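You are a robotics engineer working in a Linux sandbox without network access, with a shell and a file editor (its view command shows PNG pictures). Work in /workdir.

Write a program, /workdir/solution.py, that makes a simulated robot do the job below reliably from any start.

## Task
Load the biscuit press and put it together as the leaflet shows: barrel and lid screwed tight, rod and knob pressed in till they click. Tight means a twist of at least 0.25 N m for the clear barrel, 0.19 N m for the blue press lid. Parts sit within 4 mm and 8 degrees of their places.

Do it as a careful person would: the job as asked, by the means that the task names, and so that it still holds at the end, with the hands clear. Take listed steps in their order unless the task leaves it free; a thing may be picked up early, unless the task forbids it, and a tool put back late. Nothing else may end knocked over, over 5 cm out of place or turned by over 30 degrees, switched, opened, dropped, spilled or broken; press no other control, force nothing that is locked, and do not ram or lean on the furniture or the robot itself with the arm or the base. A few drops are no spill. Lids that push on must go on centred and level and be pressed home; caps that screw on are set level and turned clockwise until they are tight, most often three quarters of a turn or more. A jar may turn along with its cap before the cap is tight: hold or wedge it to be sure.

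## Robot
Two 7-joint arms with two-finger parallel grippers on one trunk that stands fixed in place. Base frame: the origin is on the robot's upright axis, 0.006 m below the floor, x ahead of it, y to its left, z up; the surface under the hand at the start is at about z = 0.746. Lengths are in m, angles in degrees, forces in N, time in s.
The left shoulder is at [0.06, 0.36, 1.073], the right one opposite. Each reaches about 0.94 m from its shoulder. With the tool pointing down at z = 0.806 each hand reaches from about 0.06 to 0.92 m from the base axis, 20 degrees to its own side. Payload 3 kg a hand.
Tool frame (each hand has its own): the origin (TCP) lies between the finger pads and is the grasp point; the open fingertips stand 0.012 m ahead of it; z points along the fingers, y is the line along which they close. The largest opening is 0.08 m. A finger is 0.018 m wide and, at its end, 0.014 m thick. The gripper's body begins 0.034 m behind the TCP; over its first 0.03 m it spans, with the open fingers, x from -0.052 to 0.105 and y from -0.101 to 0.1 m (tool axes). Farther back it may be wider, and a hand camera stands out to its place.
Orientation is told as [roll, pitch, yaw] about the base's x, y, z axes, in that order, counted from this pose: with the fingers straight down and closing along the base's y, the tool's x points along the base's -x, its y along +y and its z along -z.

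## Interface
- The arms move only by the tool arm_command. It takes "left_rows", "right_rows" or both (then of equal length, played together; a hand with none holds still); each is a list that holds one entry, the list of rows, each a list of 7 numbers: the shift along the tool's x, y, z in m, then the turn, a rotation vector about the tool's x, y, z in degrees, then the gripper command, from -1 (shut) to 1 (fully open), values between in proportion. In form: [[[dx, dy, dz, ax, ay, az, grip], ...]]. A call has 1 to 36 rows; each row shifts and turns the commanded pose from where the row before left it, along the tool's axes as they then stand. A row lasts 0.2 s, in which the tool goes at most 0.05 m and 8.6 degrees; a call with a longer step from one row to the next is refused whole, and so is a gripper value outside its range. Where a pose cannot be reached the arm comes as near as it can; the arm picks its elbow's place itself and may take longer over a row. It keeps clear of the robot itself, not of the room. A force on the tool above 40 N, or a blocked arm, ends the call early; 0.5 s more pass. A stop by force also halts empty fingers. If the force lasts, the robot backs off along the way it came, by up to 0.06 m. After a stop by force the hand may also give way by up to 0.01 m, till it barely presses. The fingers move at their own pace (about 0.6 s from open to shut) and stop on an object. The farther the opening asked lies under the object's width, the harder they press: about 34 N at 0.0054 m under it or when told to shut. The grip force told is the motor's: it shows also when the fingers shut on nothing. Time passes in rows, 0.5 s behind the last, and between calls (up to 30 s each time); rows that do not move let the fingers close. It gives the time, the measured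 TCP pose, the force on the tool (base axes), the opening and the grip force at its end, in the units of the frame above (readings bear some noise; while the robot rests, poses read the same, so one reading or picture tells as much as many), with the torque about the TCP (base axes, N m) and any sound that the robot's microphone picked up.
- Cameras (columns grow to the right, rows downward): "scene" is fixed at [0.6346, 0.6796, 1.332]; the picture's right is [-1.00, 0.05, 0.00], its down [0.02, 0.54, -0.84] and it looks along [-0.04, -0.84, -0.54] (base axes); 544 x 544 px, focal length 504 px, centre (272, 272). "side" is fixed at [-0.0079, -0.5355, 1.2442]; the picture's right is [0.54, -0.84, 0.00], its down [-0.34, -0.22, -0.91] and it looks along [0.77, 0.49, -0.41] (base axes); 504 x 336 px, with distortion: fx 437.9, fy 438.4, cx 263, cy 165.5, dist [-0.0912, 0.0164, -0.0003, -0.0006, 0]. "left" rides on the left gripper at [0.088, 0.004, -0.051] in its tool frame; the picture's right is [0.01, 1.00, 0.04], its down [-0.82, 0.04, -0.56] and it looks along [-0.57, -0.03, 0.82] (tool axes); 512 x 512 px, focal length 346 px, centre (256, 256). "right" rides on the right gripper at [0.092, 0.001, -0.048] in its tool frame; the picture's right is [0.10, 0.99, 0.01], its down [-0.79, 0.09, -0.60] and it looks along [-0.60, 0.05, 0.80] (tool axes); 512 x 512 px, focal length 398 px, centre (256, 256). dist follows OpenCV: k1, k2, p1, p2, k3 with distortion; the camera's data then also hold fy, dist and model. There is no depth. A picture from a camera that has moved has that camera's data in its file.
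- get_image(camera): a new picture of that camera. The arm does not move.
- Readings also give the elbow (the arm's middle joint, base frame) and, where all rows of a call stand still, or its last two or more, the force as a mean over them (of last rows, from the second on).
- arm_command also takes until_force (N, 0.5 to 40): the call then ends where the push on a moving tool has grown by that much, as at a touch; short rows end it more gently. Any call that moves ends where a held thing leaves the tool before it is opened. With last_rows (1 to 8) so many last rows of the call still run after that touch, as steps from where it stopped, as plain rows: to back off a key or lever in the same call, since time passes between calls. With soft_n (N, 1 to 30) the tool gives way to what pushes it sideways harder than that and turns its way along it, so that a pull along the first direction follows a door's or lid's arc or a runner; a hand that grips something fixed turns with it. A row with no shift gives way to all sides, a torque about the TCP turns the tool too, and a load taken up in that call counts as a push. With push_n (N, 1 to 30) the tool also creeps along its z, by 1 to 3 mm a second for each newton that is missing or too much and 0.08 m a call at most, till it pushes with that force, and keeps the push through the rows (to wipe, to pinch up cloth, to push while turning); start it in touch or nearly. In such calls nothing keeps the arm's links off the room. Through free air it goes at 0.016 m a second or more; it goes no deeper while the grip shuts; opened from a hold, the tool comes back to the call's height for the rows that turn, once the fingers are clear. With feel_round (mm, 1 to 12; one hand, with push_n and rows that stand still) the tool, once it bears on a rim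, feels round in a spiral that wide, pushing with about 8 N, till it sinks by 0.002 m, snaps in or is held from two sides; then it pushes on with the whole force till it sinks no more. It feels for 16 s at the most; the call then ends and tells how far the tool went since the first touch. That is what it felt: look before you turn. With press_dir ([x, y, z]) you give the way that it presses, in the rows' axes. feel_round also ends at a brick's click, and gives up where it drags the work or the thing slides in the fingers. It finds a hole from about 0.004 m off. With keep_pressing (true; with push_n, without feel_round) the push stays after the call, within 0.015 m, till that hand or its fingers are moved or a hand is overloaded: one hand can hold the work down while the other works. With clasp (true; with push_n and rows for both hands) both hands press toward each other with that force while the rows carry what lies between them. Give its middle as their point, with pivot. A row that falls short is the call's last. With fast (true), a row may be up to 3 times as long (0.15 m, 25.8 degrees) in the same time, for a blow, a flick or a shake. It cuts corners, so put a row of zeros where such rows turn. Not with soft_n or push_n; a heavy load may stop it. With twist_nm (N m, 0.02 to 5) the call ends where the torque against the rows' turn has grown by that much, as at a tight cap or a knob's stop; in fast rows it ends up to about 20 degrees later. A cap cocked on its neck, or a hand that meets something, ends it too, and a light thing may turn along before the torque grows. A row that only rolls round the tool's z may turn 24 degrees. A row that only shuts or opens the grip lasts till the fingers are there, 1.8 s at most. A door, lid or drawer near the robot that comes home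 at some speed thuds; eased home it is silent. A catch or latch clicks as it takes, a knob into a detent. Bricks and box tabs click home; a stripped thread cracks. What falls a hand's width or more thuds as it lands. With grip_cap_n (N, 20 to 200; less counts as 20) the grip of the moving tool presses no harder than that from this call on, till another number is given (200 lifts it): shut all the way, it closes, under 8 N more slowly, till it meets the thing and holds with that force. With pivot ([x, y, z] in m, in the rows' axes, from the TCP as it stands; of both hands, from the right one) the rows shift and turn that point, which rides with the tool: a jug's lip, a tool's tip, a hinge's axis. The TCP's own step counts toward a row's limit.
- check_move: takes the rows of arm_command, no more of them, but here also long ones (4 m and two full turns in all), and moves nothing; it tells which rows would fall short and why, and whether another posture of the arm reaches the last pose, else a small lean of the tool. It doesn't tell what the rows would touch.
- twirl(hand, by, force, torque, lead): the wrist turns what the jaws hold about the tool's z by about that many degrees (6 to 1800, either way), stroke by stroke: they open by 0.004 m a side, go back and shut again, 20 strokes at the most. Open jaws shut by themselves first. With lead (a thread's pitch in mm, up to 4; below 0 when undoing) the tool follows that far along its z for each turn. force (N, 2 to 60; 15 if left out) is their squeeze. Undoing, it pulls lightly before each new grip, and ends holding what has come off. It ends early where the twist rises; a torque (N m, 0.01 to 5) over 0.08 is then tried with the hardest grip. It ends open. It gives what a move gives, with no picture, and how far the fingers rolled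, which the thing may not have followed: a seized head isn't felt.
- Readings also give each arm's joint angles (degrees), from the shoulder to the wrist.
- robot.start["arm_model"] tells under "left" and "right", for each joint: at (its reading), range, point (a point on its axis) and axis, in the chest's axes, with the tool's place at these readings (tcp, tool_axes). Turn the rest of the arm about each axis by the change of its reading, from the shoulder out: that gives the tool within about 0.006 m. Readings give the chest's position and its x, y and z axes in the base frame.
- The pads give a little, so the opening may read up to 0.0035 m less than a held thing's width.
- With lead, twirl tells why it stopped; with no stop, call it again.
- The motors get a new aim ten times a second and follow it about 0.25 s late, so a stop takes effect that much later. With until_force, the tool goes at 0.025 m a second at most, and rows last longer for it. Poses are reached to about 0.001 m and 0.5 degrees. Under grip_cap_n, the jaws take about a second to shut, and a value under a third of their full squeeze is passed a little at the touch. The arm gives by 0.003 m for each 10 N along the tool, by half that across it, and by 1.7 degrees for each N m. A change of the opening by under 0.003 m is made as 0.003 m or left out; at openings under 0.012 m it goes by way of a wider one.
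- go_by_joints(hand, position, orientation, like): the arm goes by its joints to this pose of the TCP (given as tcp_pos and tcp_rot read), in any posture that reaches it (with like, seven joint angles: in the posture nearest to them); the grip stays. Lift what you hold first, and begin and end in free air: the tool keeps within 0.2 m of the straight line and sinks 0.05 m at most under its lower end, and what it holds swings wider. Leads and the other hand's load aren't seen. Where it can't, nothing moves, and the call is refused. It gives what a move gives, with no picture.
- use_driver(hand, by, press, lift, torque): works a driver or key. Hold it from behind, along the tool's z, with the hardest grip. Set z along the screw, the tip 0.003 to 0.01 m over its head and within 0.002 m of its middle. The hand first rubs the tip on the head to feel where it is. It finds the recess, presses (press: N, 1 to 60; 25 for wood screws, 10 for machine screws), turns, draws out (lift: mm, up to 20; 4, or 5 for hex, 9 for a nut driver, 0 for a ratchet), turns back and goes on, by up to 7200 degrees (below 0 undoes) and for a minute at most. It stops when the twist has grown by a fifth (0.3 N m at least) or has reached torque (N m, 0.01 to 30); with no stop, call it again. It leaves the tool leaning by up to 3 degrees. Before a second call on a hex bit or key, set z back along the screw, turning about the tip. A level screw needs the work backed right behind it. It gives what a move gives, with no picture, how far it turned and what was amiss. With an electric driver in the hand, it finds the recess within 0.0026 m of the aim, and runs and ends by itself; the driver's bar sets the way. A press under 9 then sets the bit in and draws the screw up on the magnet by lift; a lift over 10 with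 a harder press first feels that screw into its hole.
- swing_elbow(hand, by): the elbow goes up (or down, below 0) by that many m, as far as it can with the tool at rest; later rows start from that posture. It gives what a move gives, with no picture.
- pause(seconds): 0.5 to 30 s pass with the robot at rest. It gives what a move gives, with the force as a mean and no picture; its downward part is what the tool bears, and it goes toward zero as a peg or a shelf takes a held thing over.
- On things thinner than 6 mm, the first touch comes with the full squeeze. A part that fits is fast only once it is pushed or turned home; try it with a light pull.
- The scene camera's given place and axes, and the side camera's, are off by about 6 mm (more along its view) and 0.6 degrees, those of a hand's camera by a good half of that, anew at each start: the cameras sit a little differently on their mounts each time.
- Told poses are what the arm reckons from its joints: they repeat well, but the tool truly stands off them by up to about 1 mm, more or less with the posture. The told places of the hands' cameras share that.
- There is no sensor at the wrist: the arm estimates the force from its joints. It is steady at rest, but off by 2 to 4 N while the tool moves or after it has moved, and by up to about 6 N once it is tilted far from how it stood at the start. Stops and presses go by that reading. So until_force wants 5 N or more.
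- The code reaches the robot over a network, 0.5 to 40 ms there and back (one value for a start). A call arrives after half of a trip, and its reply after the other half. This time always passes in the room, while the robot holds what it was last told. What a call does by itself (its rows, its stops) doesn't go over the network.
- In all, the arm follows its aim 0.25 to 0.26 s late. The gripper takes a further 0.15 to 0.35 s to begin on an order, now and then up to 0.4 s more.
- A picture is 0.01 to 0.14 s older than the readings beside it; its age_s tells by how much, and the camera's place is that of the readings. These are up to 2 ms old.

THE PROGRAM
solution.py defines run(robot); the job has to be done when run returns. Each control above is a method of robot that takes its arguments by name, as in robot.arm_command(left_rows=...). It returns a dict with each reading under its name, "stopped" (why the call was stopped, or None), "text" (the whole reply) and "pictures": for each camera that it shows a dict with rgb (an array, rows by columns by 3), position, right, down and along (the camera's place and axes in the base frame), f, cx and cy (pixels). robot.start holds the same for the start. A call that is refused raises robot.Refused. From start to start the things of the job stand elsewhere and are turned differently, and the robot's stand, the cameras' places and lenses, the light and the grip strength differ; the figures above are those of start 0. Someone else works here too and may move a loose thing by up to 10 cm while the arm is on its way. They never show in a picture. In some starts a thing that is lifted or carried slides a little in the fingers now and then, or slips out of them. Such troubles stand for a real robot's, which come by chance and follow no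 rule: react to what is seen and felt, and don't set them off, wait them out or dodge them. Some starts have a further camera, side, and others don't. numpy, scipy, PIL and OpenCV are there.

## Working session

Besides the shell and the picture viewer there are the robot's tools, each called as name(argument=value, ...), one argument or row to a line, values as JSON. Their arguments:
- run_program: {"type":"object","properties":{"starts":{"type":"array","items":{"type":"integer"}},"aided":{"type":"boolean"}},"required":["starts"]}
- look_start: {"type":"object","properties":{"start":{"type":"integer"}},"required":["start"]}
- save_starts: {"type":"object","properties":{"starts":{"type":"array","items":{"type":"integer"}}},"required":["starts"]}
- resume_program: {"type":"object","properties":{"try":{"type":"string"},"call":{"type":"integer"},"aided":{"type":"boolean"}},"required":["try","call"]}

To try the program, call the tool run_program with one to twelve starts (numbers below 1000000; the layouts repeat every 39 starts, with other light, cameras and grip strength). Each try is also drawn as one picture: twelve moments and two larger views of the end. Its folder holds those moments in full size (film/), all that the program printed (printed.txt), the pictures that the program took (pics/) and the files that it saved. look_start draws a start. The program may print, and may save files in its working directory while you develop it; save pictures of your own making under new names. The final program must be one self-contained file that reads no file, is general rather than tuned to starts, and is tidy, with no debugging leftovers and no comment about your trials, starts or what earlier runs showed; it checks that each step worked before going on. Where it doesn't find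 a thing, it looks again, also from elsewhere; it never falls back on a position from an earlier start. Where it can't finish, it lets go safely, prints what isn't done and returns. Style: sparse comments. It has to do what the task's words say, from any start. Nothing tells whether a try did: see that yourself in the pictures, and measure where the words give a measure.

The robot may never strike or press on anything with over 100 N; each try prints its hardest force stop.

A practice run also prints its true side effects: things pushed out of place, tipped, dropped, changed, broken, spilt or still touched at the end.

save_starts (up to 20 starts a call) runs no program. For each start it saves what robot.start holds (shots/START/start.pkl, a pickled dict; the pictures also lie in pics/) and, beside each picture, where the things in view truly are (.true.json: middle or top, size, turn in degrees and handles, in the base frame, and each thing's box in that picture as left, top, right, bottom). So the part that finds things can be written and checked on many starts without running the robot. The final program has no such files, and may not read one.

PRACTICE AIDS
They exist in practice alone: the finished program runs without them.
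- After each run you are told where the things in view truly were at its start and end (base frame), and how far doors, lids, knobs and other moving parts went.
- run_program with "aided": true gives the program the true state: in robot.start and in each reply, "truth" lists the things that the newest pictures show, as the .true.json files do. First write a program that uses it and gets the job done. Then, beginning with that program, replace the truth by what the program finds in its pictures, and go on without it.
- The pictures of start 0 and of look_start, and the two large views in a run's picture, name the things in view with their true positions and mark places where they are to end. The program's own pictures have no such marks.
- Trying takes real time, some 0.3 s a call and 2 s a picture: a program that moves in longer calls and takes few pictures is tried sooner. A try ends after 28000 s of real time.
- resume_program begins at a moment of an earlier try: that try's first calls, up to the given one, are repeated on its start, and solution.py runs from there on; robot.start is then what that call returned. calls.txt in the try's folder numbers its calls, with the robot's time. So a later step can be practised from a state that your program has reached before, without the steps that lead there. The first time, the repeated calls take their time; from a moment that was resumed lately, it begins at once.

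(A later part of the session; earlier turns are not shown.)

```bash
cd /workdir && cat dev/parts.py dev/view.py dev/find.py
```

```text
# Colour classes: ranges of log(red / green), log(blue / green) and log(brightness / the picture's median).
GREY = (-0.2, 0.2), (-0.25, 0.2), (-0.9, 1.5)
CLEAR = (-0.15, 0.18), (-0.22, 0.15), (-0.6, 0.7)
WHITE = (-0.16, 0.18), (-0.28, 0.15), (-0.15, 1.5)
BLACK = (-0.2, 0.2), (-0.22, 0.2), (-2.5, -0.05)
GOLD = (-0.08, 0.55), (-2.2, -0.25), (-1.4, 1.5)
TAN = (0, 0.45), (-1.3, -0.25), (-0.7, 1.2)
RED = (0.45, 2.2), (-1.2, 0.35), (-1.8, 0.8)
BLUE = (-1.2, -0.08), (0.15, 1), (-1.4, 1)
MIRROR = (-0.2, 0.45), (-0.7, 0.2), (-1, 1.5)

# Nominal shapes in mm, as tubes (inner radius, outer radius, bottom, top); one common scale is measured.
SHAPES = {
    "foot": dict(tubes=[(24.8, 29, 12.5, 25), (20, 29, 0, 12.5)], colour=GREY),
    "disc": dict(tubes=[(0, 24, 0, 3)], colour=GOLD, stand=31),
    "barrel": dict(tubes=[(0, 23, 0, 100), (0, 23.8, 0.5, 9), (0, 23.8, 91, 99.5)], colour=CLEAR),
    "dough": dict(tubes=[(0, 19.5, 0, 80)], colour=TAN),
    "piston": dict(tubes=[(0, 20.25, 0, 12), (6, 10, 12, 28)], colour=WHITE),
    "rod": dict(tubes=[(0, 5.7, 0, 64), (0, 4, 64, 92)], colour=MIRROR, stand=4),
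    "lid": dict(tubes=[(7, 28.1, 0, 26)], colour=BLUE),
    "collar": dict(tubes=[(6.7, 12, 0, 18)], colour=RED),
    "handle": dict(tubes=[(4.7, 11, 0, 16)], colour=BLACK, bar=(42, 8, 7)),
    "knob": dict(tubes=[(0, 12, 0, 19)], colour=BLUE),
}


class Part:
    """A part of the press. Its pose is that of its middle, with z along its axis."""

    scale = 1.0

    def __init__(self, name, tubes, colour, stand=0, bar=None):
        self.name, self.colour, self.stand, self.bar = name, colour, stand, bar
        self.tubes = np.array(tubes, float)
        self.tubes[:, 2:] -= self.tubes[:, 3].max() / 2
        self.reversible = name in ("disc", "barrel", "dough", "collar", "handle")
        self.pose = None

    @property
    def centre(self):
        return self.pose[:3, 3].copy()

    @property
    def length(self):
        return mm(2 * self.tubes[:, 3].max())

    @property
    def radius(self):
        return mm(self.tubes[:, 1].max())

    @property
    def lying(self):
        return abs(self.pose[2, 2]) < 0.7

    @property
    def directed(self):
        """Whether it matters how the part is turned on the table."""
        return self.lying or bool(self.bar)

    def faces(self):
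        """For each face that the part can rest on, the usual one first, the ways it may be turned."""
        yaws = [turn(Z * yaw) for yaw in range(0, 180 if self.reversible else 360, 10)]
        upright, lying = yaws if self.bar else yaws[:1], [yaw @ turn(X * 90) for yaw in yaws]
        faces = [lying, upright] if self.name == "barrel" else [upright, lying]
        return faces + [[turn(X * 180)]] * (not self.reversible)

    def holds(self, local, margin):
        """Which points (nominal mm, in the part's frame) lie in the part grown by the margin."""
        spread, height = np.hypot(local[..., 0], local[..., 1]), local[..., 2]
        inside = (np.abs(local) < np.add(self.bar, margin)).all(-1) if self.bar else False
        for inner, outer, bottom, top in self.tubes + np.array([-1, 1, -1, 1]) * margin:
            inside = inside | (spread > inner) & (spread < outer) & (height > bottom) & (height < top)
        return inside

    def gaps(self, points, pose):
        """How far the points lie outside the part's bounds."""
        x, y, z = np.abs(apply(np.linalg.inv(pose), points)).T
        spread = np.hypot((x - mm(self.bar[0] - 7)).clip(0) if self.bar else x, y)
        return np.hypot((spread - self.radius).clip(0), (z - self.length / 2).clip(0))

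    def hides(self, points, eye, pose, margin=-0.25):
        local, eye = (apply(np.linalg.inv(pose), p) / mm(1) for p in (points, eye))
        steps = np.linspace(0.8, 10, 40)[:, None, None] ** 2
        return self.holds(local + unit(eye - local) * steps, margin).any(0)

    def outline(self, pose, eye, spacing):
        """Points and directions of the edges that show from the eye."""
        toward = apply(np.linalg.inv(pose), eye) / mm(1)
        points, tangents = [], []

        def line(a, b):
            count = max(2, int(np.linalg.norm(b - a) / spacing))
            points.append(np.linspace(a, b, 2 * count + 1)[1::2])
            tangents.append(np.tile(unit(b - a), (count, 1)))

        for inner, outer, bottom, top in self.tubes:
            for radius in filter(None, (inner, outer)):
                spokes = circle(np.linspace(0, 360, max(12, int(6.3 * radius / spacing)), endpoint=False))
                points += [radius * spokes + Z * bottom, radius * spokes + Z * top]
                tangents += [np.cross(Z, spokes)] * 2
            spread = np.hypot(*toward[:2])
            if spread > outer:
                for side in circle(np.degrees(np.arctan2(toward[1], toward[0]) + np.arccos(outer / spread) * np.array([-1, 1]))):
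                    line(outer * side + Z * bottom, outer * side + Z * top)
        if self.bar:
            box = corners(np.negative(self.bar), self.bar)
            for a, b in itertools.combinations(box, 2):
                if (a != b).sum() == 1:
                    line(a, b)
        points, tangents = apply(pose, mm(np.concatenate(points))), np.concatenate(tangents) @ pose[:3, :3].T
        shown = np.linalg.norm(np.cross(tangents, unit(eye - points)), axis=1) > 0.3
        if self.colour is not CLEAR:
            shown &= ~self.hides(points, eye, pose)
        return points[shown], tangents[shown]

    def surface(self, pose=None):
        """Points spread over the outside."""
        points = [corners(np.negative(self.bar), self.bar) * [share, 1, 1] for share in np.linspace(0.3, 1, 5) if self.bar]
        for _, outer, bottom, top in self.tubes:
            rim = outer * circle(np.linspace(0, 360, int(outer) + 4, endpoint=False))
            points += [rim + Z * height for height in np.linspace(bottom, top, int((top - bottom) / 9) + 2)]
        return apply(self.pose if pose is None else pose, mm(np.concatenate(points)))

    def patch(self, pose):
        """Points that show the part's colour from above."""
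        inner, outer, bottom, top = self.tubes[0]
        if self.bar or abs(pose[2, 2]) < 0.7:
            return apply(pose, mm(np.linspace(-0.7, 0.7, 12)[:, None] * (X * self.bar[0] if self.bar else Z * -bottom)))
        height = top if pose[2, 2] > 0 else bottom
        return apply(pose, mm(circle(np.arange(0, 360, 30)) * max(0.7 * outer, (inner + outer) / 2) + Z * height))


def mm(nominal):
    return nominal * Part.scale / 1000


def circle(angles):
    angles = np.radians(angles)
    return np.stack([np.cos(angles), np.sin(angles), 0 * angles], -1)


def corners(low, high):
    return np.stack(np.meshgrid(*np.transpose([low, high])), -1).reshape(-1, 3)


def finger_boxes(width):
    """Opposite corners of the pads and of the fingers above them, in the tool frame."""
    boxes = np.array([[[-9, 0, -5], [9, 14, 12]], [[-10.5, 2, -34], [10.5, 25, -5]]]) / 1000 + Y * width / 2
    return np.sort(np.concatenate([boxes, boxes * [1, -1, 1]]), axis=1)


def sample(image, pixels):
    flat = np.zeros((pixels.size // 512 + 1, 256, 2), np.float32)
    flat.reshape(-1)[:pixels.size] = pixels.reshape(-1)
    values = cv2.remap(image, flat, None, cv2.INTER_LINEAR).reshape(-1, *image.shape[2:])
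    return values[:pixels.size // 2].reshape(pixels.shape[:-1] + image.shape[2:])


def vertex(before, at, after):
    """Where between three samples their parabola is lowest."""
    return np.clip((before - after) / (2 * (before + after - 2 * at) + 1e-6), -0.5, 0.5)


class View:
    """One picture of a hand camera. The error of its mount (shift and turn, tool axes) is shared with its other pictures."""

    def __init__(self, picture, tool, width, error):
        self.tool, self.width, self.error = tool, width, error
        self.told = shift(picture["position"])
        self.told[:3, :3] = np.transpose([picture["right"], picture["down"], picture["along"]])
        self.focal, self.centre = picture["f"], np.array([picture["cx"], picture["cy"]]) - 0.5
        self.image = np.asarray(picture["rgb"], np.float32)
        self.mount(error)
        self.free = np.zeros(self.image.shape[:2], np.float32)
        self.free[3:-3, 3:-3] = 1
        for low, high in finger_boxes(width):
            self.blank(apply(tool, corners(low - 0.003, high + 0.003)))

    def mount(self, error):
        self.position = self.told[:3, 3] + self.tool[:3, :3] @ error[:3]
        self.axes = (turn(self.tool[:3, :3] @ error[3:]) @ self.told)[:3, :3].T

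    def project(self, points):
        local = (points - self.position) @ self.axes.T
        return self.focal * local[..., :2] / np.maximum(local[..., 2:], 0.005) + self.centre

    def rays(self, pixels):
        return (pixels - self.centre) / self.focal @ self.axes[:2] + self.axes[2]

    def normals(self, points, tangents):
        along = unit(self.project(points + tangents * 1e-4) - self.project(points))
        return along[:, ::-1] * [1, -1]

    def blank(self, points):
        cv2.fillConvexPoly(self.free, cv2.convexHull(self.project(points).astype(np.int32)), 0)

    def sees(self, points):
        return sample(self.free, self.project(points)) > 0.99

    def hues(self):
        smooth = cv2.GaussianBlur(self.image, (0, 0), 1) + 8
        light = smooth.mean(2)
        return np.log(np.dstack([smooth[..., 0] / smooth[..., 1], smooth[..., 2] / smooth[..., 1], light / np.median(light[::4, ::4])]))

    def likeness(self, colour, pixels):
        low, high = np.transpose(colour).astype(np.float32)
        hues = sample(self.hues, pixels)
        beyond = np.maximum(low - hues, hues - high).clip(0) @ np.float32([12, 8, 3])
        return (1 - beyond).clip(0)

    def grain(self):
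        """The doubled angle of the edges' normals, as vectors whose length saturates with contrast."""
        smooth = cv2.GaussianBlur(np.sqrt(self.image + 8), (0, 0), 1)
        du, dv = cv2.Sobel(smooth, -1, 1, 0, scale=1 / 8), cv2.Sobel(smooth, -1, 0, 1, scale=1 / 8)
        uu, vv, uv = (cv2.GaussianBlur(product.mean(2), (0, 0), 0.8) for product in (du * du, dv * dv, du * dv))
        return np.dstack([uu - vv, 2 * uv]) / (uu + vv + 0.1 ** 2)[..., None]


def stereo(view, others):
    """Sweeps level planes through pictures taken side by side; gives the table's height and the points above it."""
    def detail(one):
        light = np.sqrt(one.image + 8)
        return cv2.GaussianBlur(light, (0, 0), 0.9) - cv2.GaussianBlur(light, (0, 0), 5)

    def height(index):
        return view.position[2] - 1 / (0.7 + 0.06 * index)

    def landing(pixels, level):
        rays = view.rays(pixels)
        return view.position + rays * ((level - view.position[2]) / rays[:, 2])[:, None]

    frame = np.float32([[128, 64], [384, 64], [384, 256], [128, 256]])
    levels = height(np.arange(135))
    own, details = detail(view), [detail(other) for other in others]
    costs = []
    for level in levels:
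        cost, valid = 0, view.free
        for other, image in zip(others, details):
            warp = cv2.getPerspectiveTransform(np.float32(other.project(landing(frame, level))), frame), own.shape[1::-1]
            cost = cost + cv2.absdiff(cv2.warpPerspective(image, *warp), own)
            valid = valid * cv2.warpPerspective(other.free, *warp, flags=cv2.INTER_NEAREST)
        costs.append(cv2.blur(cv2.transform(cost, np.ones((1, 3))) + 1000 * (1 - valid), (7, 7))[::2, ::2].copy())
    costs = np.array(costs)

    near = np.flatnonzero(np.abs(levels - TABLE) < 0.045)
    judged = costs[near].max(0) < 15
    votes = np.log(costs[near][:, judged] + 0.01).mean(1)
    top = 1 + votes[1:-1].argmin()
    table = height(near[top] + vertex(*votes[top - 1:top + 2]))

    best = 1 + costs[1:-1].argmin(0)
    around = np.take_along_axis(costs, best + np.arange(-1, 2)[:, None, None], 0)
    rival = np.where(np.abs(np.arange(len(levels), dtype=np.int16)[:, None, None] - np.int16(best)) > 3, costs, 99).min(0)
    sure = judged & (around[1] < 0.7 * rival) & (around[1] < 0.65 * costs[levels < table + 0.005].min(0))
    rows, columns = np.nonzero(cv2.filterSpeckles(np.int16(best * sure), 0, 14, 1)[0])
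    level = height(best + vertex(*around))[rows, columns]
    return table, landing(2.0 * np.stack([columns, rows], 1), level)


Fit = collections.namedtuple("Fit", "motion growth mount score")


def edges(part, pose, view, spacing, cover):
    points, tangents = part.outline(pose, view.position, spacing)
    shown = np.ones(len(points), bool)
    for other in cover:
        if other is not part:
            shown &= ~other.hides(points, view.position, other.pose)
    return points[shown], view.normals(points[shown], tangents[shown])


def match(part, pose, view, offsets, cover=()):
    """How well the picture shows the part at each offset from the pose, and how much of it is in sight there."""
    points, normals = edges(part, pose, view, 5, cover)
    if len(points) < 6:
        return np.zeros((2, len(offsets)))
    moves = np.float32(view.project(pose[:3, 3] + offsets) - view.project(pose[:3, 3]))[:, None]
    pixels = moves + np.float32(view.project(points))
    u, v = np.float32(normals.T)
    free = sample(view.free, pixels)
    grain = sample(view.grain, pixels)
    score = (free * (grain[..., 0] * (u * u - v * v) + grain[..., 1] * 2 * u * v)).sum(1) / (free.sum(1) + 2)
    pixels = moves + np.float32(view.project(part.patch(pose)))
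    tint = np.maximum(view.likeness(part.colour, pixels), 0.5 - sample(view.free, pixels)).mean(1)
    return score.clip(0) * np.minimum(1, tint / 0.6), np.clip(2.5 * free.mean(1) - 1, 0, 1)


def square(count, step):
    line = np.arange(-count, count + 1) * step
    return np.stack(np.meshgrid(line, line, [0]), -1).reshape(-1, 3)


def search(part, views, rests, cells, cover=()):
    """Scores and poses, best first, of the part in any of its resting poses near any of the cells."""
    middle = rests[0][:3, 3]
    seen = np.array([view.sees(cells + middle) for view in views])
    alike = np.array([np.max([view.likeness(part.colour, view.project(cells + point))
                              for point in (part.patch(rests[0])[::3] if len(rests) == 1 else [middle])], 0) for view in views])
    likely = (seen * alike).sum(0) > 0.6 * seen.sum(0)
    offsets = square(8, 0.0025)
    found = []
    for tile in np.unique(np.round(cells[likely] / 0.035), axis=0) * 0.035:
        near = sorted((view for view in views if view.sees(tile + middle + offsets[::36]).mean() > 0.3),
                      key=lambda view: np.linalg.norm(view.position - tile - middle))[:4]
        for rest in rests * bool(near):
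            total, weight = 0, 0.5
            for view in near:
                score, sight = match(part, shift(tile) @ rest, view, offsets, cover)
                total += sight * (0.8 * cv2.dilate(score.reshape(17, 17), np.ones((3, 3))).ravel() + 0.2 * score)
                weight += sight
                if (total / weight).max() < 0.14 and weight.min() > 1.4:
                    break
            found.append(((total / weight).max(), shift(tile + offsets[(total / weight).argmax()]) @ rest))
    return sorted(found, key=lambda item: -item[0])


def nearest_edges(view, pixels, normals, reach):
    """How far along each normal the picture's edge lies, and how clear it is."""
    steps = np.arange(-reach - 2, reach + 2.1, 0.5)
    across = pixels[:, None] + steps[:, None] * normals[:, None]
    along = normals[:, None, ::-1] * [1, -1]
    profile = sum(sample(view.image, across + along * side) for side in (-2, -1, 0, 1, 2)) / 5
    slope = np.linalg.norm(ndimage.gaussian_filter1d(profile, 1.3, axis=1, order=1, mode="nearest"), axis=2)
    before, at, after = slope[:, :-2], slope[:, 1:-1], slope[:, 2:]
    clarity = at ** 2 / (at ** 2 + 3 ** 2 + 0.1 * at.max(1, keepdims=True) ** 2) * (at >= before) * (at > after)
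    pick = np.arange(len(pixels)), (clarity * np.exp(-(steps[1:-1] / reach) ** 2)).argmax(1)
    distance = steps[1:-1][pick[1]] + 0.5 * vertex(-before[pick], -at[pick], -after[pick])
    return distance, clarity[pick] * (sample(view.free, across).min(1) > 0.99)


def fit(group, views, freedom, slack=(0, 0), axes=np.eye(3), cover=(), roam=0.006):
    """Draws a rigid group of parts onto the edges in the views.

    freedom is the expected spread of its shift and turn in the given axes and of its scale, slack that of the mounts.
    Returns the motion of the group, its change of scale, the change of the last view's mount, and how well it all matches."""
    mounts = [id(view.error) for view in views]
    slots = [slice(7 + 6 * mounts.index(mount), 13 + 6 * mounts.index(mount)) for mount in mounts]
    spread = np.concatenate([freedom, *[np.repeat(slack, 3)] * len(views)])
    centre = group[-1].centre
    state = np.zeros(len(spread))

    def update():
        for view, slot in zip(views, slots):
            view.mount(view.error + state[slot])
        motion = shift(axes @ state[:3]) @ turn(axes @ state[3:6], centre)
        grow = shift(centre) @ np.diag([*[1 + state[6]] * 3, 1]) @ shift(-centre)
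        return motion, [(part, motion @ grow @ part.pose) for part in group]

    motion, posed = update()
    for reach in [0] * bool(roam) + [5, 3, 2, 2]:
        rows, gaps, weights = [], [], []
        for view, slot in zip(views, slots):
            if not reach:
                step = 1.3 * np.linalg.norm(view.position - centre) / view.focal
                offsets = square(int(roam / step) + 1, step) @ view.axes
                jump = offsets[sum(np.prod(match(*item, view, offsets, cover), 0) for item in posed).argmax()]
            for part, pose in posed:
                points, normals = edges(part, pose, view, 1.5, cover)
                pixels = view.project(points)
                if reach:
                    gap, clarity = nearest_edges(view, pixels, normals, reach)
                else:
                    gap, clarity = (normals * (view.project(points + jump) - pixels)).sum(1), view.sees(points)
                sight, lever = points - view.position, points - centre
                rate = view.focal * normals @ view.axes[:2] - np.outer((normals * (pixels - view.centre)).sum(1), view.axes[2])
                rate /= np.maximum(sight @ view.axes[2], 0.005)[:, None]
                row = np.zeros((len(points), len(state)))
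                row[:, :7] = np.column_stack([rate @ axes, np.radians(np.cross(lever, rate)) @ axes, (lever * rate).sum(1)])
                row[:, slot] = -np.hstack([rate @ view.tool[:3, :3], np.radians(np.cross(sight, rate)) @ view.tool[:3, :3]])
                rows.append(row * spread)
                gaps.append(gap + row @ state)
                weights.append(clarity)
        rows, gaps, weights = map(np.concatenate, (rows, gaps, weights))
        solution = state / np.maximum(spread, 1e-9)
        for width in np.geomspace(reach, 0.5, 7) if reach else (100, 30, 10):
            trust = rows.T * weights / (1 + ((gaps - rows @ solution) / width) ** 2) ** 2
            solution = np.linalg.solve(trust @ rows + (2 if reach else 100) * np.eye(len(state)), trust @ gaps)
        state = solution * spread
        motion, posed = update()
    score, sight = np.hstack([match(*item, view, np.zeros((1, 3)), cover) for view in views for item in posed])
    for view in views:
        view.mount(view.error)
    return Fit(motion, state[6], state[slots[-1]], score @ sight / (sight.sum() + 0.1))
```

```bash
cd /workdir && cat dev/scene.py dev/plan.py; cat tools/ed.py tools/lib.py tools/tr.sh; ls runs | tail -8
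```

```text
def distance(points, to):
    return cKDTree(to).query(points)[0] if len(to) else np.full(len(points), 9.0)


def confirmed(clouds):
    """The points, thinned out, that show in two scans or belong to a wide surface."""
    cloud = np.concatenate(clouds)
    cloud = cloud[(cloud[:, 0] > 0.2) & (cloud[:, 0] < 1.2) & (np.abs(cloud[:, 1]) < 0.85) & (cloud[:, 2] > 0.0075)]
    size = np.where(cloud[:, 2:] > 0.11, 0.01, 0.005)
    coarse, cloud = (np.unique(np.round(cloud / step) * step, axis=0) for step in (0.01, size))
    witnesses = sum(distance(cloud, own) < 0.005 + 0.03 * cloud[:, 2] for own in clouds)
    return cloud[(witnesses > 1) | (cKDTree(coarse).query_ball_point(cloud, 0.025, return_length=True) > 18)]


def without_specks(cloud):
    cells = tuple(np.round(cloud[:, :2] / 0.005 + [0, 175]).astype(int).T)
    ground = np.zeros((250, 350), bool)
    ground[cells] = True
    ground = ndimage.binary_opening(ndimage.binary_closing(ground, np.ones((2, 2))), np.ones((4, 4)))
    return cloud[ndimage.binary_dilation(ground)[cells] | (cloud[:, 2] > 0.11)]


class Scene:
    """What is known of the table and of the things on it."""

    CELLS = np.stack(np.meshgrid(np.arange(0.2, 1, 0.008), np.arange(-0.72, 0.72, 0.008), [0]), -1).reshape(-1, 3)
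    PLAINEST_FIRST = "lid dough disc piston knob collar foot handle rod barrel".split()

    def __init__(self):
        self.parts = {name: Part(name, **shape) for name, shape in SHAPES.items()}
        self.press = []
        self.table = None
        self.clutter = self.bare = np.zeros((0, 3))  # heights count from the table
        self.mistakes = collections.defaultdict(list)

    @property
    def level(self):
        return self.table or TABLE

    def set_table(self, level):
        self.table = level
        for part in self.placed():
            part.pose[2, 3] = self.resting(part, part.pose)[2, 3]

    def placed(self):
        return [part for part in self.parts.values() if part.pose is not None]

    def resting(self, part, pose):
        return shift(Z * (self.table + mm(part.stand) - part.surface(pose)[:, 2].min())) @ pose

    def obstacles(self, skip=()):
        points = self.clutter + Z * self.level
        for part in skip:
            if part.stand:  # the block that it stands on is flat, whatever the scan's noise says
                points = points[(np.linalg.norm(points[:, :2] - part.centre[:2], axis=1) > 0.075) | (points[:, 2] > self.table + 0.045)]
        return np.concatenate([points, *[part.surface() for part in self.placed() if part not in skip]])

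    def read(self, stations):
        """Takes in a survey: triples of pictures, the middle one first."""
        views = [station[0] for station in stations]
        scans = [stereo(station[0], station[1:]) for station in stations]
        first = self.table is None
        if first:
            self.table = np.median([level for level, _ in scans])
        clouds = [view.position + (points - view.position) * (view.position[2] - self.table) / (view.position[2] - level)
                  - Z * self.table for view, (level, points) in zip(views, scans)]
        self.clutter = confirmed(clouds)
        gauges = []
        for name in self.PLAINEST_FIRST:
            part = self.parts[name]
            if part not in self.press:
                self.spot(part, views)
            if part.pose is None:
                continue
            near = [view for view in views if view.sees(part.centre)]
            if part not in self.press and near:
                result = fit([part], near, [0.01, 0.01, 0.006 * first, 0, 0, 8 * part.directed, 0.05 * first], (0.002, 0.25))
                part.pose = result.motion @ part.pose
                if first and name in self.PLAINEST_FIRST[:4]:
                    gauges.append([Part.scale * (1 + result.growth),
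                                   part.centre[2] - (1 + result.growth) * (part.length / 2 + mm(part.stand))])
                    Part.scale, self.table = np.median(gauges, 0)
                self.set_table(self.table)
            self.discount(part)
        self.clutter = without_specks(self.clutter)
        self.find_bare(views)

    def discount(self, part):
        """Takes the points that belong to the part out of the clutter."""
        shell = part.surface() - Z * self.table
        shell = np.concatenate([shell, (shell + shell.mean(0)) / 2])
        heights, top = self.clutter[:, 2], shell[:, 2].max()
        own = (distance(self.clutter[:, :2], shell[:, :2]) < 0.012 + 0.15 * np.minimum(heights, top)) & (heights < 1.3 * top + 0.02)
        own &= heights > 0.032 * bool(part.stand)
        self.clutter = self.clutter[~own]

    def spot(self, part, views):
        """Searches the table for a loose part: first as it usually rests, then on any face."""
        hint = self.parts["disc"] if part.name == "rod" and part.pose is None else part
        taken = np.concatenate([np.zeros((0, 3)), *[other.surface() for other in self.placed() if other is not part]])
        flat, heights = self.CELLS[:, :2], self.clutter[:, 2]

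        def ranked(face):
            rests = [self.resting(part, rest) for rest in face]
            where = distance(flat, taken[:, :2]) > 0.008
            if len(rests) > 1:
                top = part.surface(rests[0])[:, 2].max() - self.table
                fitting = (heights > 0.8 * top - 0.008) & (heights < top + 0.02)
                where &= distance(flat, self.clutter[fitting, :2]) < max(part.length / 2, 0.035)
                where &= distance(flat, self.clutter[heights > 0.14, :2]) > 0.06
            for score, pose in search(part, views, rests, self.CELLS[where]):
                score *= 0.6 ** sum(np.linalg.norm(pose[:2, 3] - wrong[:2]) < 0.012 for wrong in self.mistakes[part])
                if hint.pose is not None:
                    apart = np.linalg.norm(pose[:2, 3] - hint.centre[:2])
                    score *= 0.85 ** (apart > 0.12) if hint is part else 0.5 ** (abs(apart - mm(73)) > 0.02)
                yield score, part.stand, pose

        usual, *others = part.faces()
        found = list(ranked(usual))
        score, part.stand, pose = max(found, key=lambda item: item[0], default=(0, part.stand, None))
        part.pose = pose if score > 0.15 else None
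        self.found = found

    def find_bare(self, views):
        votes = np.zeros((2, len(self.CELLS)))
        points = self.CELLS + Z * self.table
        for view in views:
            seen = view.sees(points)
            hues = sample(view.hues, view.project(points))
            middle = seen & (np.abs(points[:, 0] - 0.6) < 0.15) & (np.abs(points[:, 1]) < 0.45)
            if middle.sum() > 100:
                alike = (np.abs(hues - np.median(hues[middle], 0)) < [0.08, 0.1, 0.6]).all(1)
                votes += seen & alike, seen
        self.bare = votes[0] > 0.3 * votes[1]

    def free_spots(self, wish, skip=()):
        """Bare places on the table, the best first: roomy, near the wished place, and away from anything tall."""
        things = self.obstacles(skip) - Z * self.table
        flat = self.CELLS[:, :2]
        room = distance(flat, np.concatenate([things[things[:, 2] > 0.008, :2], flat[~self.bare]]))
        cost = (np.linalg.norm(flat - wish, axis=1) + 4 * (0.07 - room).clip(0)
                + 2 * (0.13 - distance(flat, things[things[:, 2] > 0.04, :2])).clip(0)
                + 2 * (0.22 - distance(flat, things[things[:, 2] > 0.11, :2])).clip(0)
                + 4 * (0.17 - distance(flat, [part.centre[:2] for part in self.press if part not in skip])).clip(0))
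        cost[room < 0.042] = np.inf
        while np.isfinite(cost.min()):
            best = self.CELLS[cost.argmin()]
            yield best
            cost[np.linalg.norm(self.CELLS - best, axis=1) < 0.04] = np.inf


# Opposite corners of boxes round the hand (tool frame) and round its camera (from the lens).
BODY = np.array([[[-21, -104, -100], [21, 104, -34]], [[-53, -16, -80], [0, 16, -43]], [[0, -12, -102], [90, 12, -62]],
                 [[-25, -100, -145], [25, 100, -100]], [[-50, -50, -290], [50, 50, -97]]]) / 1000
CAMERA = np.array([[[-15, -17, -35], [5, 17, 6]], [[5, -17, -35], [22, 17, -4]]]) / 1000
AMPLE = 0.025


def body_boxes(arm):
    return np.concatenate([BODY, CAMERA + arm.eye])


def hand_points(arm):
    grids = [np.meshgrid(*[np.linspace(a, b, int((b - a) / 0.02) + 2) for a, b in zip(low, high)])
             for low, high in np.concatenate([finger_boxes(arm.width), body_boxes(arm)])]
    return apply(arm.pose, np.concatenate([np.stack(grid, -1).reshape(-1, 3) for grid in grids]))


def lowest(boxes, tool):
    return (boxes * tool[2, :3]).min(1).sum(1).min() + tool[2, 3]


def raised(pose, height):
    return shift(Z * height) @ pose


def backed(tool, length):
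    return tool @ shift(-Z * length)


class Planner:
    """Picks poses and paths that the arms reach and that keep them off the things on the table."""

    def __init__(self, scene):
        self.scene = scene

    def room(self, arm, tools, width, skip=(), alone=False, stretch=0.0006):
        """The clearance at each tool pose, up to AMPLE; negative where it collides or is out of reach, and the postures."""
        tools = np.reshape(tools, (-1, 4, 4))
        joints, miss = arm.chain.solve(tools)
        points = np.concatenate([self.scene.obstacles([*skip, *arm.load]), hand_points(arm.other)[:0 if alone else None]])
        boxes = np.concatenate([finger_boxes(width), body_boxes(arm)])
        spare = np.where(np.arange(len(boxes)) < 4, 0.0015, 0.005)
        middles, halves = boxes.mean(1), np.diff(boxes, axis=1)[:, 0] / 2
        links = arm.chain.forward(joints)[1]
        forearm = np.linspace(links[:, 5], links[:, 3], 8)
        result = cKDTree(points).query(forearm, distance_upper_bound=0.1)[0].min(0) - 0.07
        result = np.where(miss < stretch, np.minimum(result, AMPLE), -1)
        for i in np.flatnonzero(result > 0):
            local = (points - tools[i, :3, 3]) @ tools[i, :3, :3]
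            local = local[(np.abs(local - [0.03, 0, -0.1]) < [0.115, 0.13, 0.22]).all(1)]
            gaps = np.linalg.norm((np.abs(local[:, None] - middles) - halves).clip(0), axis=2) - spare
            result[i] = min(gaps.min(initial=result[i]), lowest(body_boxes(arm), tools[i]) - self.scene.level - 0.004,
                            *[part.gaps(local, grip).min(initial=1) for part, grip in arm.load.items()])
        return result, joints

    def choose(self, options, width, skip=(), alone=False):
        """The best of the options (cost, arm, poses), weighing cost against clearance and against turning the hand."""
        ranked = []
        for arm in {option[1] for option in options}:
            own = [option for option in options if option[1] is arm]
            rooms, joints = self.room(arm, [poses for _, _, poses in own], width, skip, alone)
            strains = (np.abs(joints[:, 4:] - [0, 90, -45]) - [45, 80, 125]).clip(0) @ [0.3, 0.6, 0.5]
            for (cost, _, poses), room, strain in zip(own, rooms.reshape(len(own), -1).min(1), strains.reshape(len(own), -1).max(1)):
                if room > 0:
                    turning = np.linalg.norm(between(arm.pose, poses[0])[1])
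                    crossing = max(0, -arm.sign * poses[0][1, 3])
                    ranked.append((cost + strain + 0.3 / (room + 0.003) + 0.03 * turning + 100 * crossing, arm, poses))
        if not ranked:
            raise Cramped("there is no room for the hand")
        return min(ranked, key=lambda option: option[0])[1:]

    def route(self, arm, goal, height, straight, inward):
        """A path by way of that height, maybe drawing in first. The hand turns as its joints would, so it never winds up."""
        start = arm.pose
        ends = [raised(pose, max(0, height - pose[2, 3])) for pose in (start, goal)]
        outward = [(pose[:3, 3] - arm.chain.points[1]) * [1, 1, 0] for pose in ends]
        drawn = [shift(-unit(way) * np.clip(np.linalg.norm(way) - 0.55, 0, inward)) @ pose for way, pose in zip(outward, ends)]
        joints, miss = arm.chain.solve(drawn + ends)
        reached = np.where((miss < 0.002)[:, None, None], drawn + ends, arm.chain.forward(joints)[0])
        count = 7 if np.linalg.norm(between(start, goal)[1]) > 15 else 2
        stops = arm.chain.forward(np.linspace(*joints[:2], count))[0]
        stops[[0, -1]] = reached[:2]
        if straight:
            stops[:, :3, 3] = np.linspace(stops[0, :3, 3], stops[-1, :3, 3], count)
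        first = [reached[2], reached[2]] if height > start[2, 3] else []
        last = [reached[3], reached[3]] if height > goal[2, 3] else []
        stops = stops if inward else stops[1:-1]
        return subdivide(start, [*first, *stops, *last, goal], 0.02 if arm.load else 0.04, 8.4)

    def travel(self, arm, goal, opening=None):
        """Moves through free air, as low as is safe."""
        if opening is not None:
            arm.opening = min(opening, OPEN)
        width = max(arm.width, arm.opening)
        best = (-1, None)
        top = max(arm.pose[2, 3], goal[2, 3])
        for straight, inward, extra in itertools.product((True, False), (0, 0.15), (-1, 0, 0.04, 0.09, 0.15, 0.22, 0.3)):
            path = self.route(arm, goal, top + extra, straight, inward)
            rooms = self.room(arm, [arm.pose, *subdivide(arm.pose, path, 0.014, 8.5)], width, stretch=0.008)[0]
            wanted = min(0.015, 0.8 * rooms[0], 0.8 * rooms[-1])
            first = np.argmax(rooms > 0)
            best = max(best, (rooms[min(first, 3):].min(), path), key=lambda item: item[0])
            if best[0] >= max(wanted, 1e-6 if rooms[0] > 0 else 0.005):
                break
        if best[0] <= 0:
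            raise Cramped("there is no free way for the hand")
        arm.aim = arm.pose
        if not arm.follow(best[1]):
            raise Trouble(f"the {arm.side} arm stopped on its way")

    def station(self, arm, x, y, lean):
        """The tool pose that puts the camera high over a place on the arm's side, leaning ahead."""
        tool = tool_pose((0, 0, 0), 0, arm.pitch - lean)
        return shift([x, y * arm.sign, TABLE + 0.425] - tool[:3, :3] @ arm.eye) @ tool

    def park(self, arm):
        goal = self.station(arm, 0.36, 0.43, 12)
        if np.linalg.norm(between(arm.pose, goal)[0]) > 0.03:
            self.travel(arm, goal)



def sub(p, old, new, cnt=1):
    p='/workdir/dev/'+p+'.py'; s=open(p).read(); assert old in s, (p, old[:60]); open(p,'w').write(s.replace(old,new,cnt))
def span(p, a, b, new):
    p='/workdir/dev/'+p+'.py'; s=open(p).read(); i=s.index(a); j=s.index(b,i) if b else len(s); open(p,'w').write(s[:i]+new+s[j:])
import os; os.environ['OMP_NUM_THREADS']='1'
import pickle, json, glob, sys, time
from PIL import Image
for _m in 'core parts view find scene plan task main'.split():
    exec(compile(open(f'/workdir/dev/{_m}.py').read(), f'/workdir/dev/{_m}.py', 'exec'))
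np.set_printoptions(precision=4, suppress=True, linewidth=160)
def F(v, k=1000, d=1): return '[' + ' '.join(f'{x * k:.{d}f}' for x in np.ravel(v)) + ']'
class Run:
    def __init__(s, name):
        s.dir = glob.glob(f'/workdir/runs/{name}')[0]
        s.log, s.fits = pickle.load(open(s.dir + '/log.pkl', 'rb'))[:2]
        files = [f for f in sorted(glob.glob(s.dir + '/pics/*.png'), key=lambda f: int(os.path.basename(f).split('_')[0])) if not os.path.basename(f).startswith('000')]
        s.byn = {e['n']: e for e in s.log}
        for e, f in zip(s.log, files[len(files) - len(s.log):]): e['file'] = f
        s.errors = {}
    def view(s, n, error=None):
        e = s.byn[n]; p = json.load(open(e['file'][:-4] + '.json')); p['rgb'] = np.array(Image.open(e['file']).convert('RGB'))
        if error is None: error = s.errors.setdefault((e['side'], e['error'].tobytes()), e['error'].copy())
        v = View(p, e['tool'], e['width'], error); v.n = n; v.side = e['side']; v.e = e
        return v
    def stations(s, first=0, count=12):
        vs = [s.view(e['n']) for e in s.log[first:first + 3 * count]]
        return [(vs[i + 1], vs[i], vs[i + 2]) for i in range(0, len(vs), 3)]
def draw(view, items, cover=(), zoom=2):
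    im = cv2.resize(view.image.astype(np.uint8), None, fx=zoom, fy=zoom, interpolation=cv2.INTER_CUBIC)
    for part, pose, col in items:
        for u, v in view.project(edges(part, pose, view, 1.5, cover)[0]):
            if abs(u) < 2000 and abs(v) < 2000: cv2.circle(im, (int(round((u + .5) * zoom - .5)), int(round((v + .5) * zoom - .5))), 1 if zoom > 1 else 0, col, -1)
    return im
def cloudmap(scene, path, px=1000):
    im = np.full((int(1.0 * px), int(1.5 * px), 3), 255, np.uint8)
    def uv(p): return int((0.75 - p[1]) * px), int((1.15 - p[0]) * px)
    if len(scene.bare):
        for c in scene.CELLS[scene.bare]: cv2.circle(im, uv(c), 4, (235, 235, 220), -1)
    cl = scene.clutter[np.argsort(scene.clutter[:, 2])]
    cols = cv2.applyColorMap(np.uint8(np.clip(cl[:, 2] / 0.1, 0, 1) * 255)[:, None], cv2.COLORMAP_JET)[:, 0, ::-1]
    for p, c in zip(cl, cols): cv2.circle(im, uv(p), 2, tuple(map(int, c)), -1)
    for part in scene.placed():
        for p in part.surface(): cv2.circle(im, uv(p), 1, (0, 0, 0), -1)
        cv2.putText(im, part.name, uv(part.centre), 0, 0.45, (200, 0, 200), 1)
    Image.fromarray(im).save(path)
#!/bin/bash
# tr.sh RUN FROM [TO]: trace between two patterns
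sed -n "/$2/,/${3:-^END}/p" /workdir/runs/$1/trace.txt | grep -v "circle_round\|park/travel" | sed "s/'stopped': 'stopped in //; s/; the commanded.*//; s/ hand)//" | cut -c1-${W:-175}
029_start36
029_start5
029_start6
030_start133
031_start121
031_start124
031_start137
031_start138
```

```bash
cd /workdir; grep -n "STEP\|FAILED\|SEAT\|END" runs/031_start124/trace.txt | cut -c1-220
```

```text
1:STEP 0 look over the table
50:STEP 73 stand the foot
87:FAILED 118 stand the foot Trouble('the foot is not where it was put') ['stand_foot', 'calibrate']
136:STEP 191 stand the foot
172:STEP 235 lay in the star disc
197:STEP 260 set in the barrel
244:STEP 306 screw the barrel tight
296:FAILED 356 screw the barrel tight Trouble('the press is not where it was') ['tighten_barrel', 'steadied', 'locate_press']
343:STEP 430 screw the barrel tight
475:FAILED 559 screw the barrel tight Trouble('the barrel does not get tight') ['tighten_barrel', 'screw']
477:END t 894 k 1.0236 table 0.7304 cpu 134
478:SEAT foot [0 0 1] disc [0 0 0] barrel [0 0 1]180
```

```bash
cd /workdir && grep -n "STEP\|FAILED\|SEAT\|END" runs/031_start138/trace.txt | cut -c1-220; grep -n "STEP\|FAILED\|SEAT\|END" runs/031_start137/trace.txt | cut -c1-220;  grep -n "STEP\|FAILED\|SEAT\|END" runs/031_start121/trace.txt | cut -c1-220
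```

```text
1:STEP 0 look over the table
50:STEP 73 stand the foot
88:STEP 119 lay in the star disc
113:STEP 144 set in the barrel
155:STEP 185 screw the barrel tight
230:STEP 257 load the dough
259:STEP 286 put in the piston
285:STEP 312 set in the rod
361:STEP 387 click the rod home
378:FAILED 403 click the rod home Trouble('the piston could not be held') ['click', 'steadied']
421:STEP 476 click the rod home
437:FAILED 491 click the rod home Trouble('the piston could not be held') ['click', 'steadied']
439:END t 660 k 0.9467 table 0.7343 cpu 88
440:SEAT foot [0 0 -0] disc [0 0 -1] barrel [0 0 -0]180 dough [-1 -1 -7] piston [-1 0 -14] rod [15 -2 -16]
1:STEP 0 look over the table
50:STEP 73 stand the foot
86:STEP 117 lay in the star disc
111:STEP 142 set in the barrel
152:STEP 182 screw the barrel tight
218:STEP 245 load the dough
248:STEP 275 put in the piston
273:STEP 300 set in the rod
299:STEP 325 click the rod home
317:STEP 342 set on the lid
344:STEP 368 screw the lid tight
418:STEP 440 slip on the collar
445:STEP 466 slip on the handle
507:FAILED 527 slip on the handle Trouble('the part does not go in') ['add', 'sink']
554:STEP 605 slip on the handle
616:FAILED 666 slip on the handle Trouble('the part does not go in') ['add', 'sink']
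628:END t 913 k 1.0214 table 0.7467 cpu 90
629:SEAT foot [0 0 1] disc [0 0 0] barrel [0 0 0] dough [1 0 -0] piston [0 0 0] rod [0 0 2] lid [0 0 1] collar [0 0 1]
1:STEP 0 look over the table
50:STEP 73 stand the foot
86:STEP 117 lay in the star disc
112:STEP 143 set in the barrel
157:STEP 187 screw the barrel tight
251:STEP 278 load the dough
286:STEP 313 put in the piston
311:STEP 338 set in the rod
354:STEP 380 click the rod home
381:FAILED 406 click the rod home Trouble('the rod did not click') ['click']
425:STEP 480 click the rod home
433:FAILED 487 click the rod home Cramped('there is no free way for the hand') ['click', 'travel']
435:END t 662 k 1.0181 table 0.7316 cpu 71
436:SEAT foot [0 0 -0] disc [0 0 -1] barrel [0 0 -0]180 dough [1 2 -0] piston [1 2 1]1 rod [0 -15 0]3
```

```bash
cd /workdir && W=200 tools/tr.sh 031_start124 "STEP 73" "FAILED 118" | tail -22; W=200 tools/tr.sh 031_start124 "STEP 306" "FAILED 356" | grep -v "screw/jaws\|grip/jaws" | tail -22
```

```text
STEP 73 stand the foot
  . 74 touch_table/travel l 18 88 [467.2 15.4 760.1] [0 -0 0] F [0 1 1] Tz -0.1 0.14 w 0.0 25.1  
  . 75 stand_foot/touch_table l 18 91 [466.9 15.7 743.4] [0 -0 0] F [0 1 2] Tz 0.13 0.16 w 0.0 26.2 !! {row 12 (left:'} 
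  . 76 touch_table/nudge l 1 91 [466.9 15.7 743.4] [0 -0 0] F [-1 3 7] Tz 0.14 0.16 w 0.0 25.4  
  . 77 stand_foot/touch_table l 1 92 [463.6 16.1 759.7] [0 -0 -0] F [1 0 1] Tz 0.06 0.03 w 0.0 26.2  
 > pick 77 foot 
  fit locate foot [80, 82] at [522.7 -253.0 744.1] moved [1.8 5.9 -0.1] rot 0.0 err [-0.3 0.0 0.1] tilt 0 grow 0.2% score 0.73
  . 83 pick/travel r 1 104 [522.3 -252.6 780.6] [-0 -0 0] F [-2 -0 -2] Tz 0.05 0.05 w 75.1 0.0  
  . 84 reach/trim r 7 106 [523.1 -253.5 750.3] [-0 -0 0] F [-2 -0 -1] Tz 0.2 0.05 w 75.1 0.0  
  . 85 grip/jaws r 1 108 [523.4 -253.2 750.4] [-0 -0 0] F [1 -2 -2] Tz 0.24 0.04 w 59.8 35.1  
  fit in_hand foot [86] at [519.9 -252.9 743.2] moved [2.8 0.3 0.9] rot -0.1 err [4.1 0.1 0.8] tilt 0  score 0.76
  . 87 pick/nudge r 3 109 [523.2 -253.1 770.5] [-0 0 0] F [-3 -1 -4] Tz 0.13 0.01 w 59.8 35.2  
  fit in_hand foot [88] at [519.8 -252.9 762.9] moved [2.7 0.3 1.3] rot -0.3 err [3.2 0.1 0.1] tilt 0  score 0.68
 > set_down 88 right 
  . 89 set_down/travel r 14 113 [465.4 15.0 762.7] [0 -0 0] F [-0 -2 -4] Tz 0.1 0.01 w 59.8 34.8  
  fit in_hand foot [90] at [462.2 15.1 756.0] moved [2.6 0.1 0.4] rot -0.6 err [3.8 0.1 -0.0] tilt 0  score 0.69
  . 91 set_down/trim r 8 116 [464.6 15.9 751.1] [0 0 0] F [-2 -1 -3] Tz 0.14 0.02 w 59.8 35.8 !! {row 8 (right:'} 
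  . 92 release/jaws r 1 116 [464.6 16.0 751.2] [0 0 0] F [-2 -1 -1] Tz 0.14 0.01 w 73.8 0.1  
  . 93 release/nudge r 3 118 [464.4 16.1 790.7] [0 0 0] F [-1 1 -2] Tz -0.01 0.01 w 73.8 0.1  
  fit calibrate foot [103, 105] at [462.4 17.0 744.2] moved [-1.5 1.1 0.0] rot 0.0 err [44.4 -45.0 0.2] tilt 0 grow -0.6% mount [-1.0 0.4 0.7] [-0.06 -0.09 -0.01] score 0.27
  fit calibrate foot [116, 118] at [460.1 17.1 744.2] moved [-2.3 0.1 0.0] rot 0.0 err [42.1 -44.9 0.2] tilt 0 grow 0.5% mount [0.5 -4.7 9.2] [0.17 -0.21 0.09] score 0.03
FAILED 118 stand the foot Trouble('the foot is not where it was put') ['stand_foot', 'calibrate']
  . 330 screw/nudge r 1 459 [474.5 -16.3 841.8] [-0 -0 30] F [-1 -0 2] Tz 0.21 0.19 w 49.3 35.2  
  . 332 tighten_barrel/screw r 15 464 [473.4 -16.8 841.9] [-0 0 150] F [-3 -0 -0] Tz 0.05 0.22 w 68.3 0.2  
  . 334 tighten_barrel/screw r 1 467 [473.5 -16.9 841.9] [-0 0 150] F [-4 -2 7] Tz 0.06 0.23 w 49.3 35.4  
  . 335 tighten_barrel/screw r 15 470 [474.5 -15.4 840.9] [-0 -0 30] F [-2 2 6] Tz 0.19 0.19 w 49.3 35.3  
  . 336 screw/nudge r 1 471 [474.0 -16.3 840.8] [-0 -0 30] F [-1 2 -3] Tz 0.08 0.19 w 49.3 34.5  
  . 338 tighten_barrel/screw r 16 476 [473.4 -16.6 840.5] [-0 -0 150] F [-0 0 -1] Tz 0.01 0.12 w 68.3 0.1  
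  . 340 tighten_barrel/screw r 1 478 [473.7 -16.2 840.4] [0 -0 150] F [0 -1 5] Tz 0.05 0.13 w 49.3 35.0  
  . 341 tighten_barrel/screw r 15 482 [473.8 -16.2 839.3] [0 -0 30] F [-2 -1 6] Tz -0.05 0.12 w 49.3 35.6  
  . 342 screw/nudge r 1 483 [473.5 -16.5 839.3] [0 -0 30] F [-1 1 2] Tz -0.1 0.11 w 49.3 35.2  
  . 344 tighten_barrel/screw r 15 487 [473.6 -17.1 839.7] [-0 0 150] F [-2 0 -1] Tz -0.01 0.14 w 68.3 0.1  
  . 346 tighten_barrel/screw r 1 490 [473.6 -17.0 839.8] [-0 0 150] F [-4 -3 6] Tz 0.02 0.12 w 49.3 34.7  
  . 347 tighten_barrel/screw r 36 497 [474.0 -16.5 839.0] [-0 -0 42] F [1 -2 2] Tz 0.03 0.05 w 49.3 34.9  
  . 348 tighten_barrel/screw r 4 499 [474.1 -16.8 838.9] [-0 -0 30] F [-2 1 2] Tz 0.05 0.04 w 49.3 35.1  
  . 349 screw/nudge r 1 500 [473.3 -16.6 840.0] [-0 0 30] F [-2 0 -2] Tz 0.03 0.04 w 49.3 34.7  
  . 350 run/tighten_barrel r 9 503 [473.2 -17.2 903.5] [-0 0 90] F [-2 -1 -5] Tz 0.06 0.03 w 47.3 34.8  
  . 351 steadied/travel l 17 507 [473.0 76.4 809.1] [-5 88 85] F [0 0 3] Tz -0.11 0.0 w 79.9 0.0  
  fit locate_press barrel [352] at [473.5 -10.2 860.7] moved [0.2 6.9 0.0] rot 0.0 err [0.5 7.8 19.7] tilt 180  score 0.16
  . 353 tighten_barrel/trim r 3 508 [474.3 -15.7 857.4] [-0 0 90] F [-3 -1 1] Tz -0.03 -0.11 w 47.3 33.8 !! {row 3 (right: the force on the tool passed its limit at 56'} 
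  . 354 tighten_barrel/nudge r 6 509 [474.2 -15.9 857.4] [-0 0 90] F [-1 1 -2] Tz -0.01 -0.1 w 47.3 35.0 !! {row 3 (right:'} 
  . 355 enclosed/jaws r 1 511 [474.2 -16.1 856.3] [-0 0 90] F [-1 -0 -1] Tz 0.04 -0.1 w 68.3 0.0  
  . 356 enclosed/nudge r 2 512 [473.8 -16.7 896.0] [-0 0 90] F [-2 0 0] Tz 0.06 -0.12 w 68.3 0.1  
FAILED 356 screw the barrel tight Trouble('the press is not where it was') ['tighten_barrel', 'steadied', 'locate_press']
```

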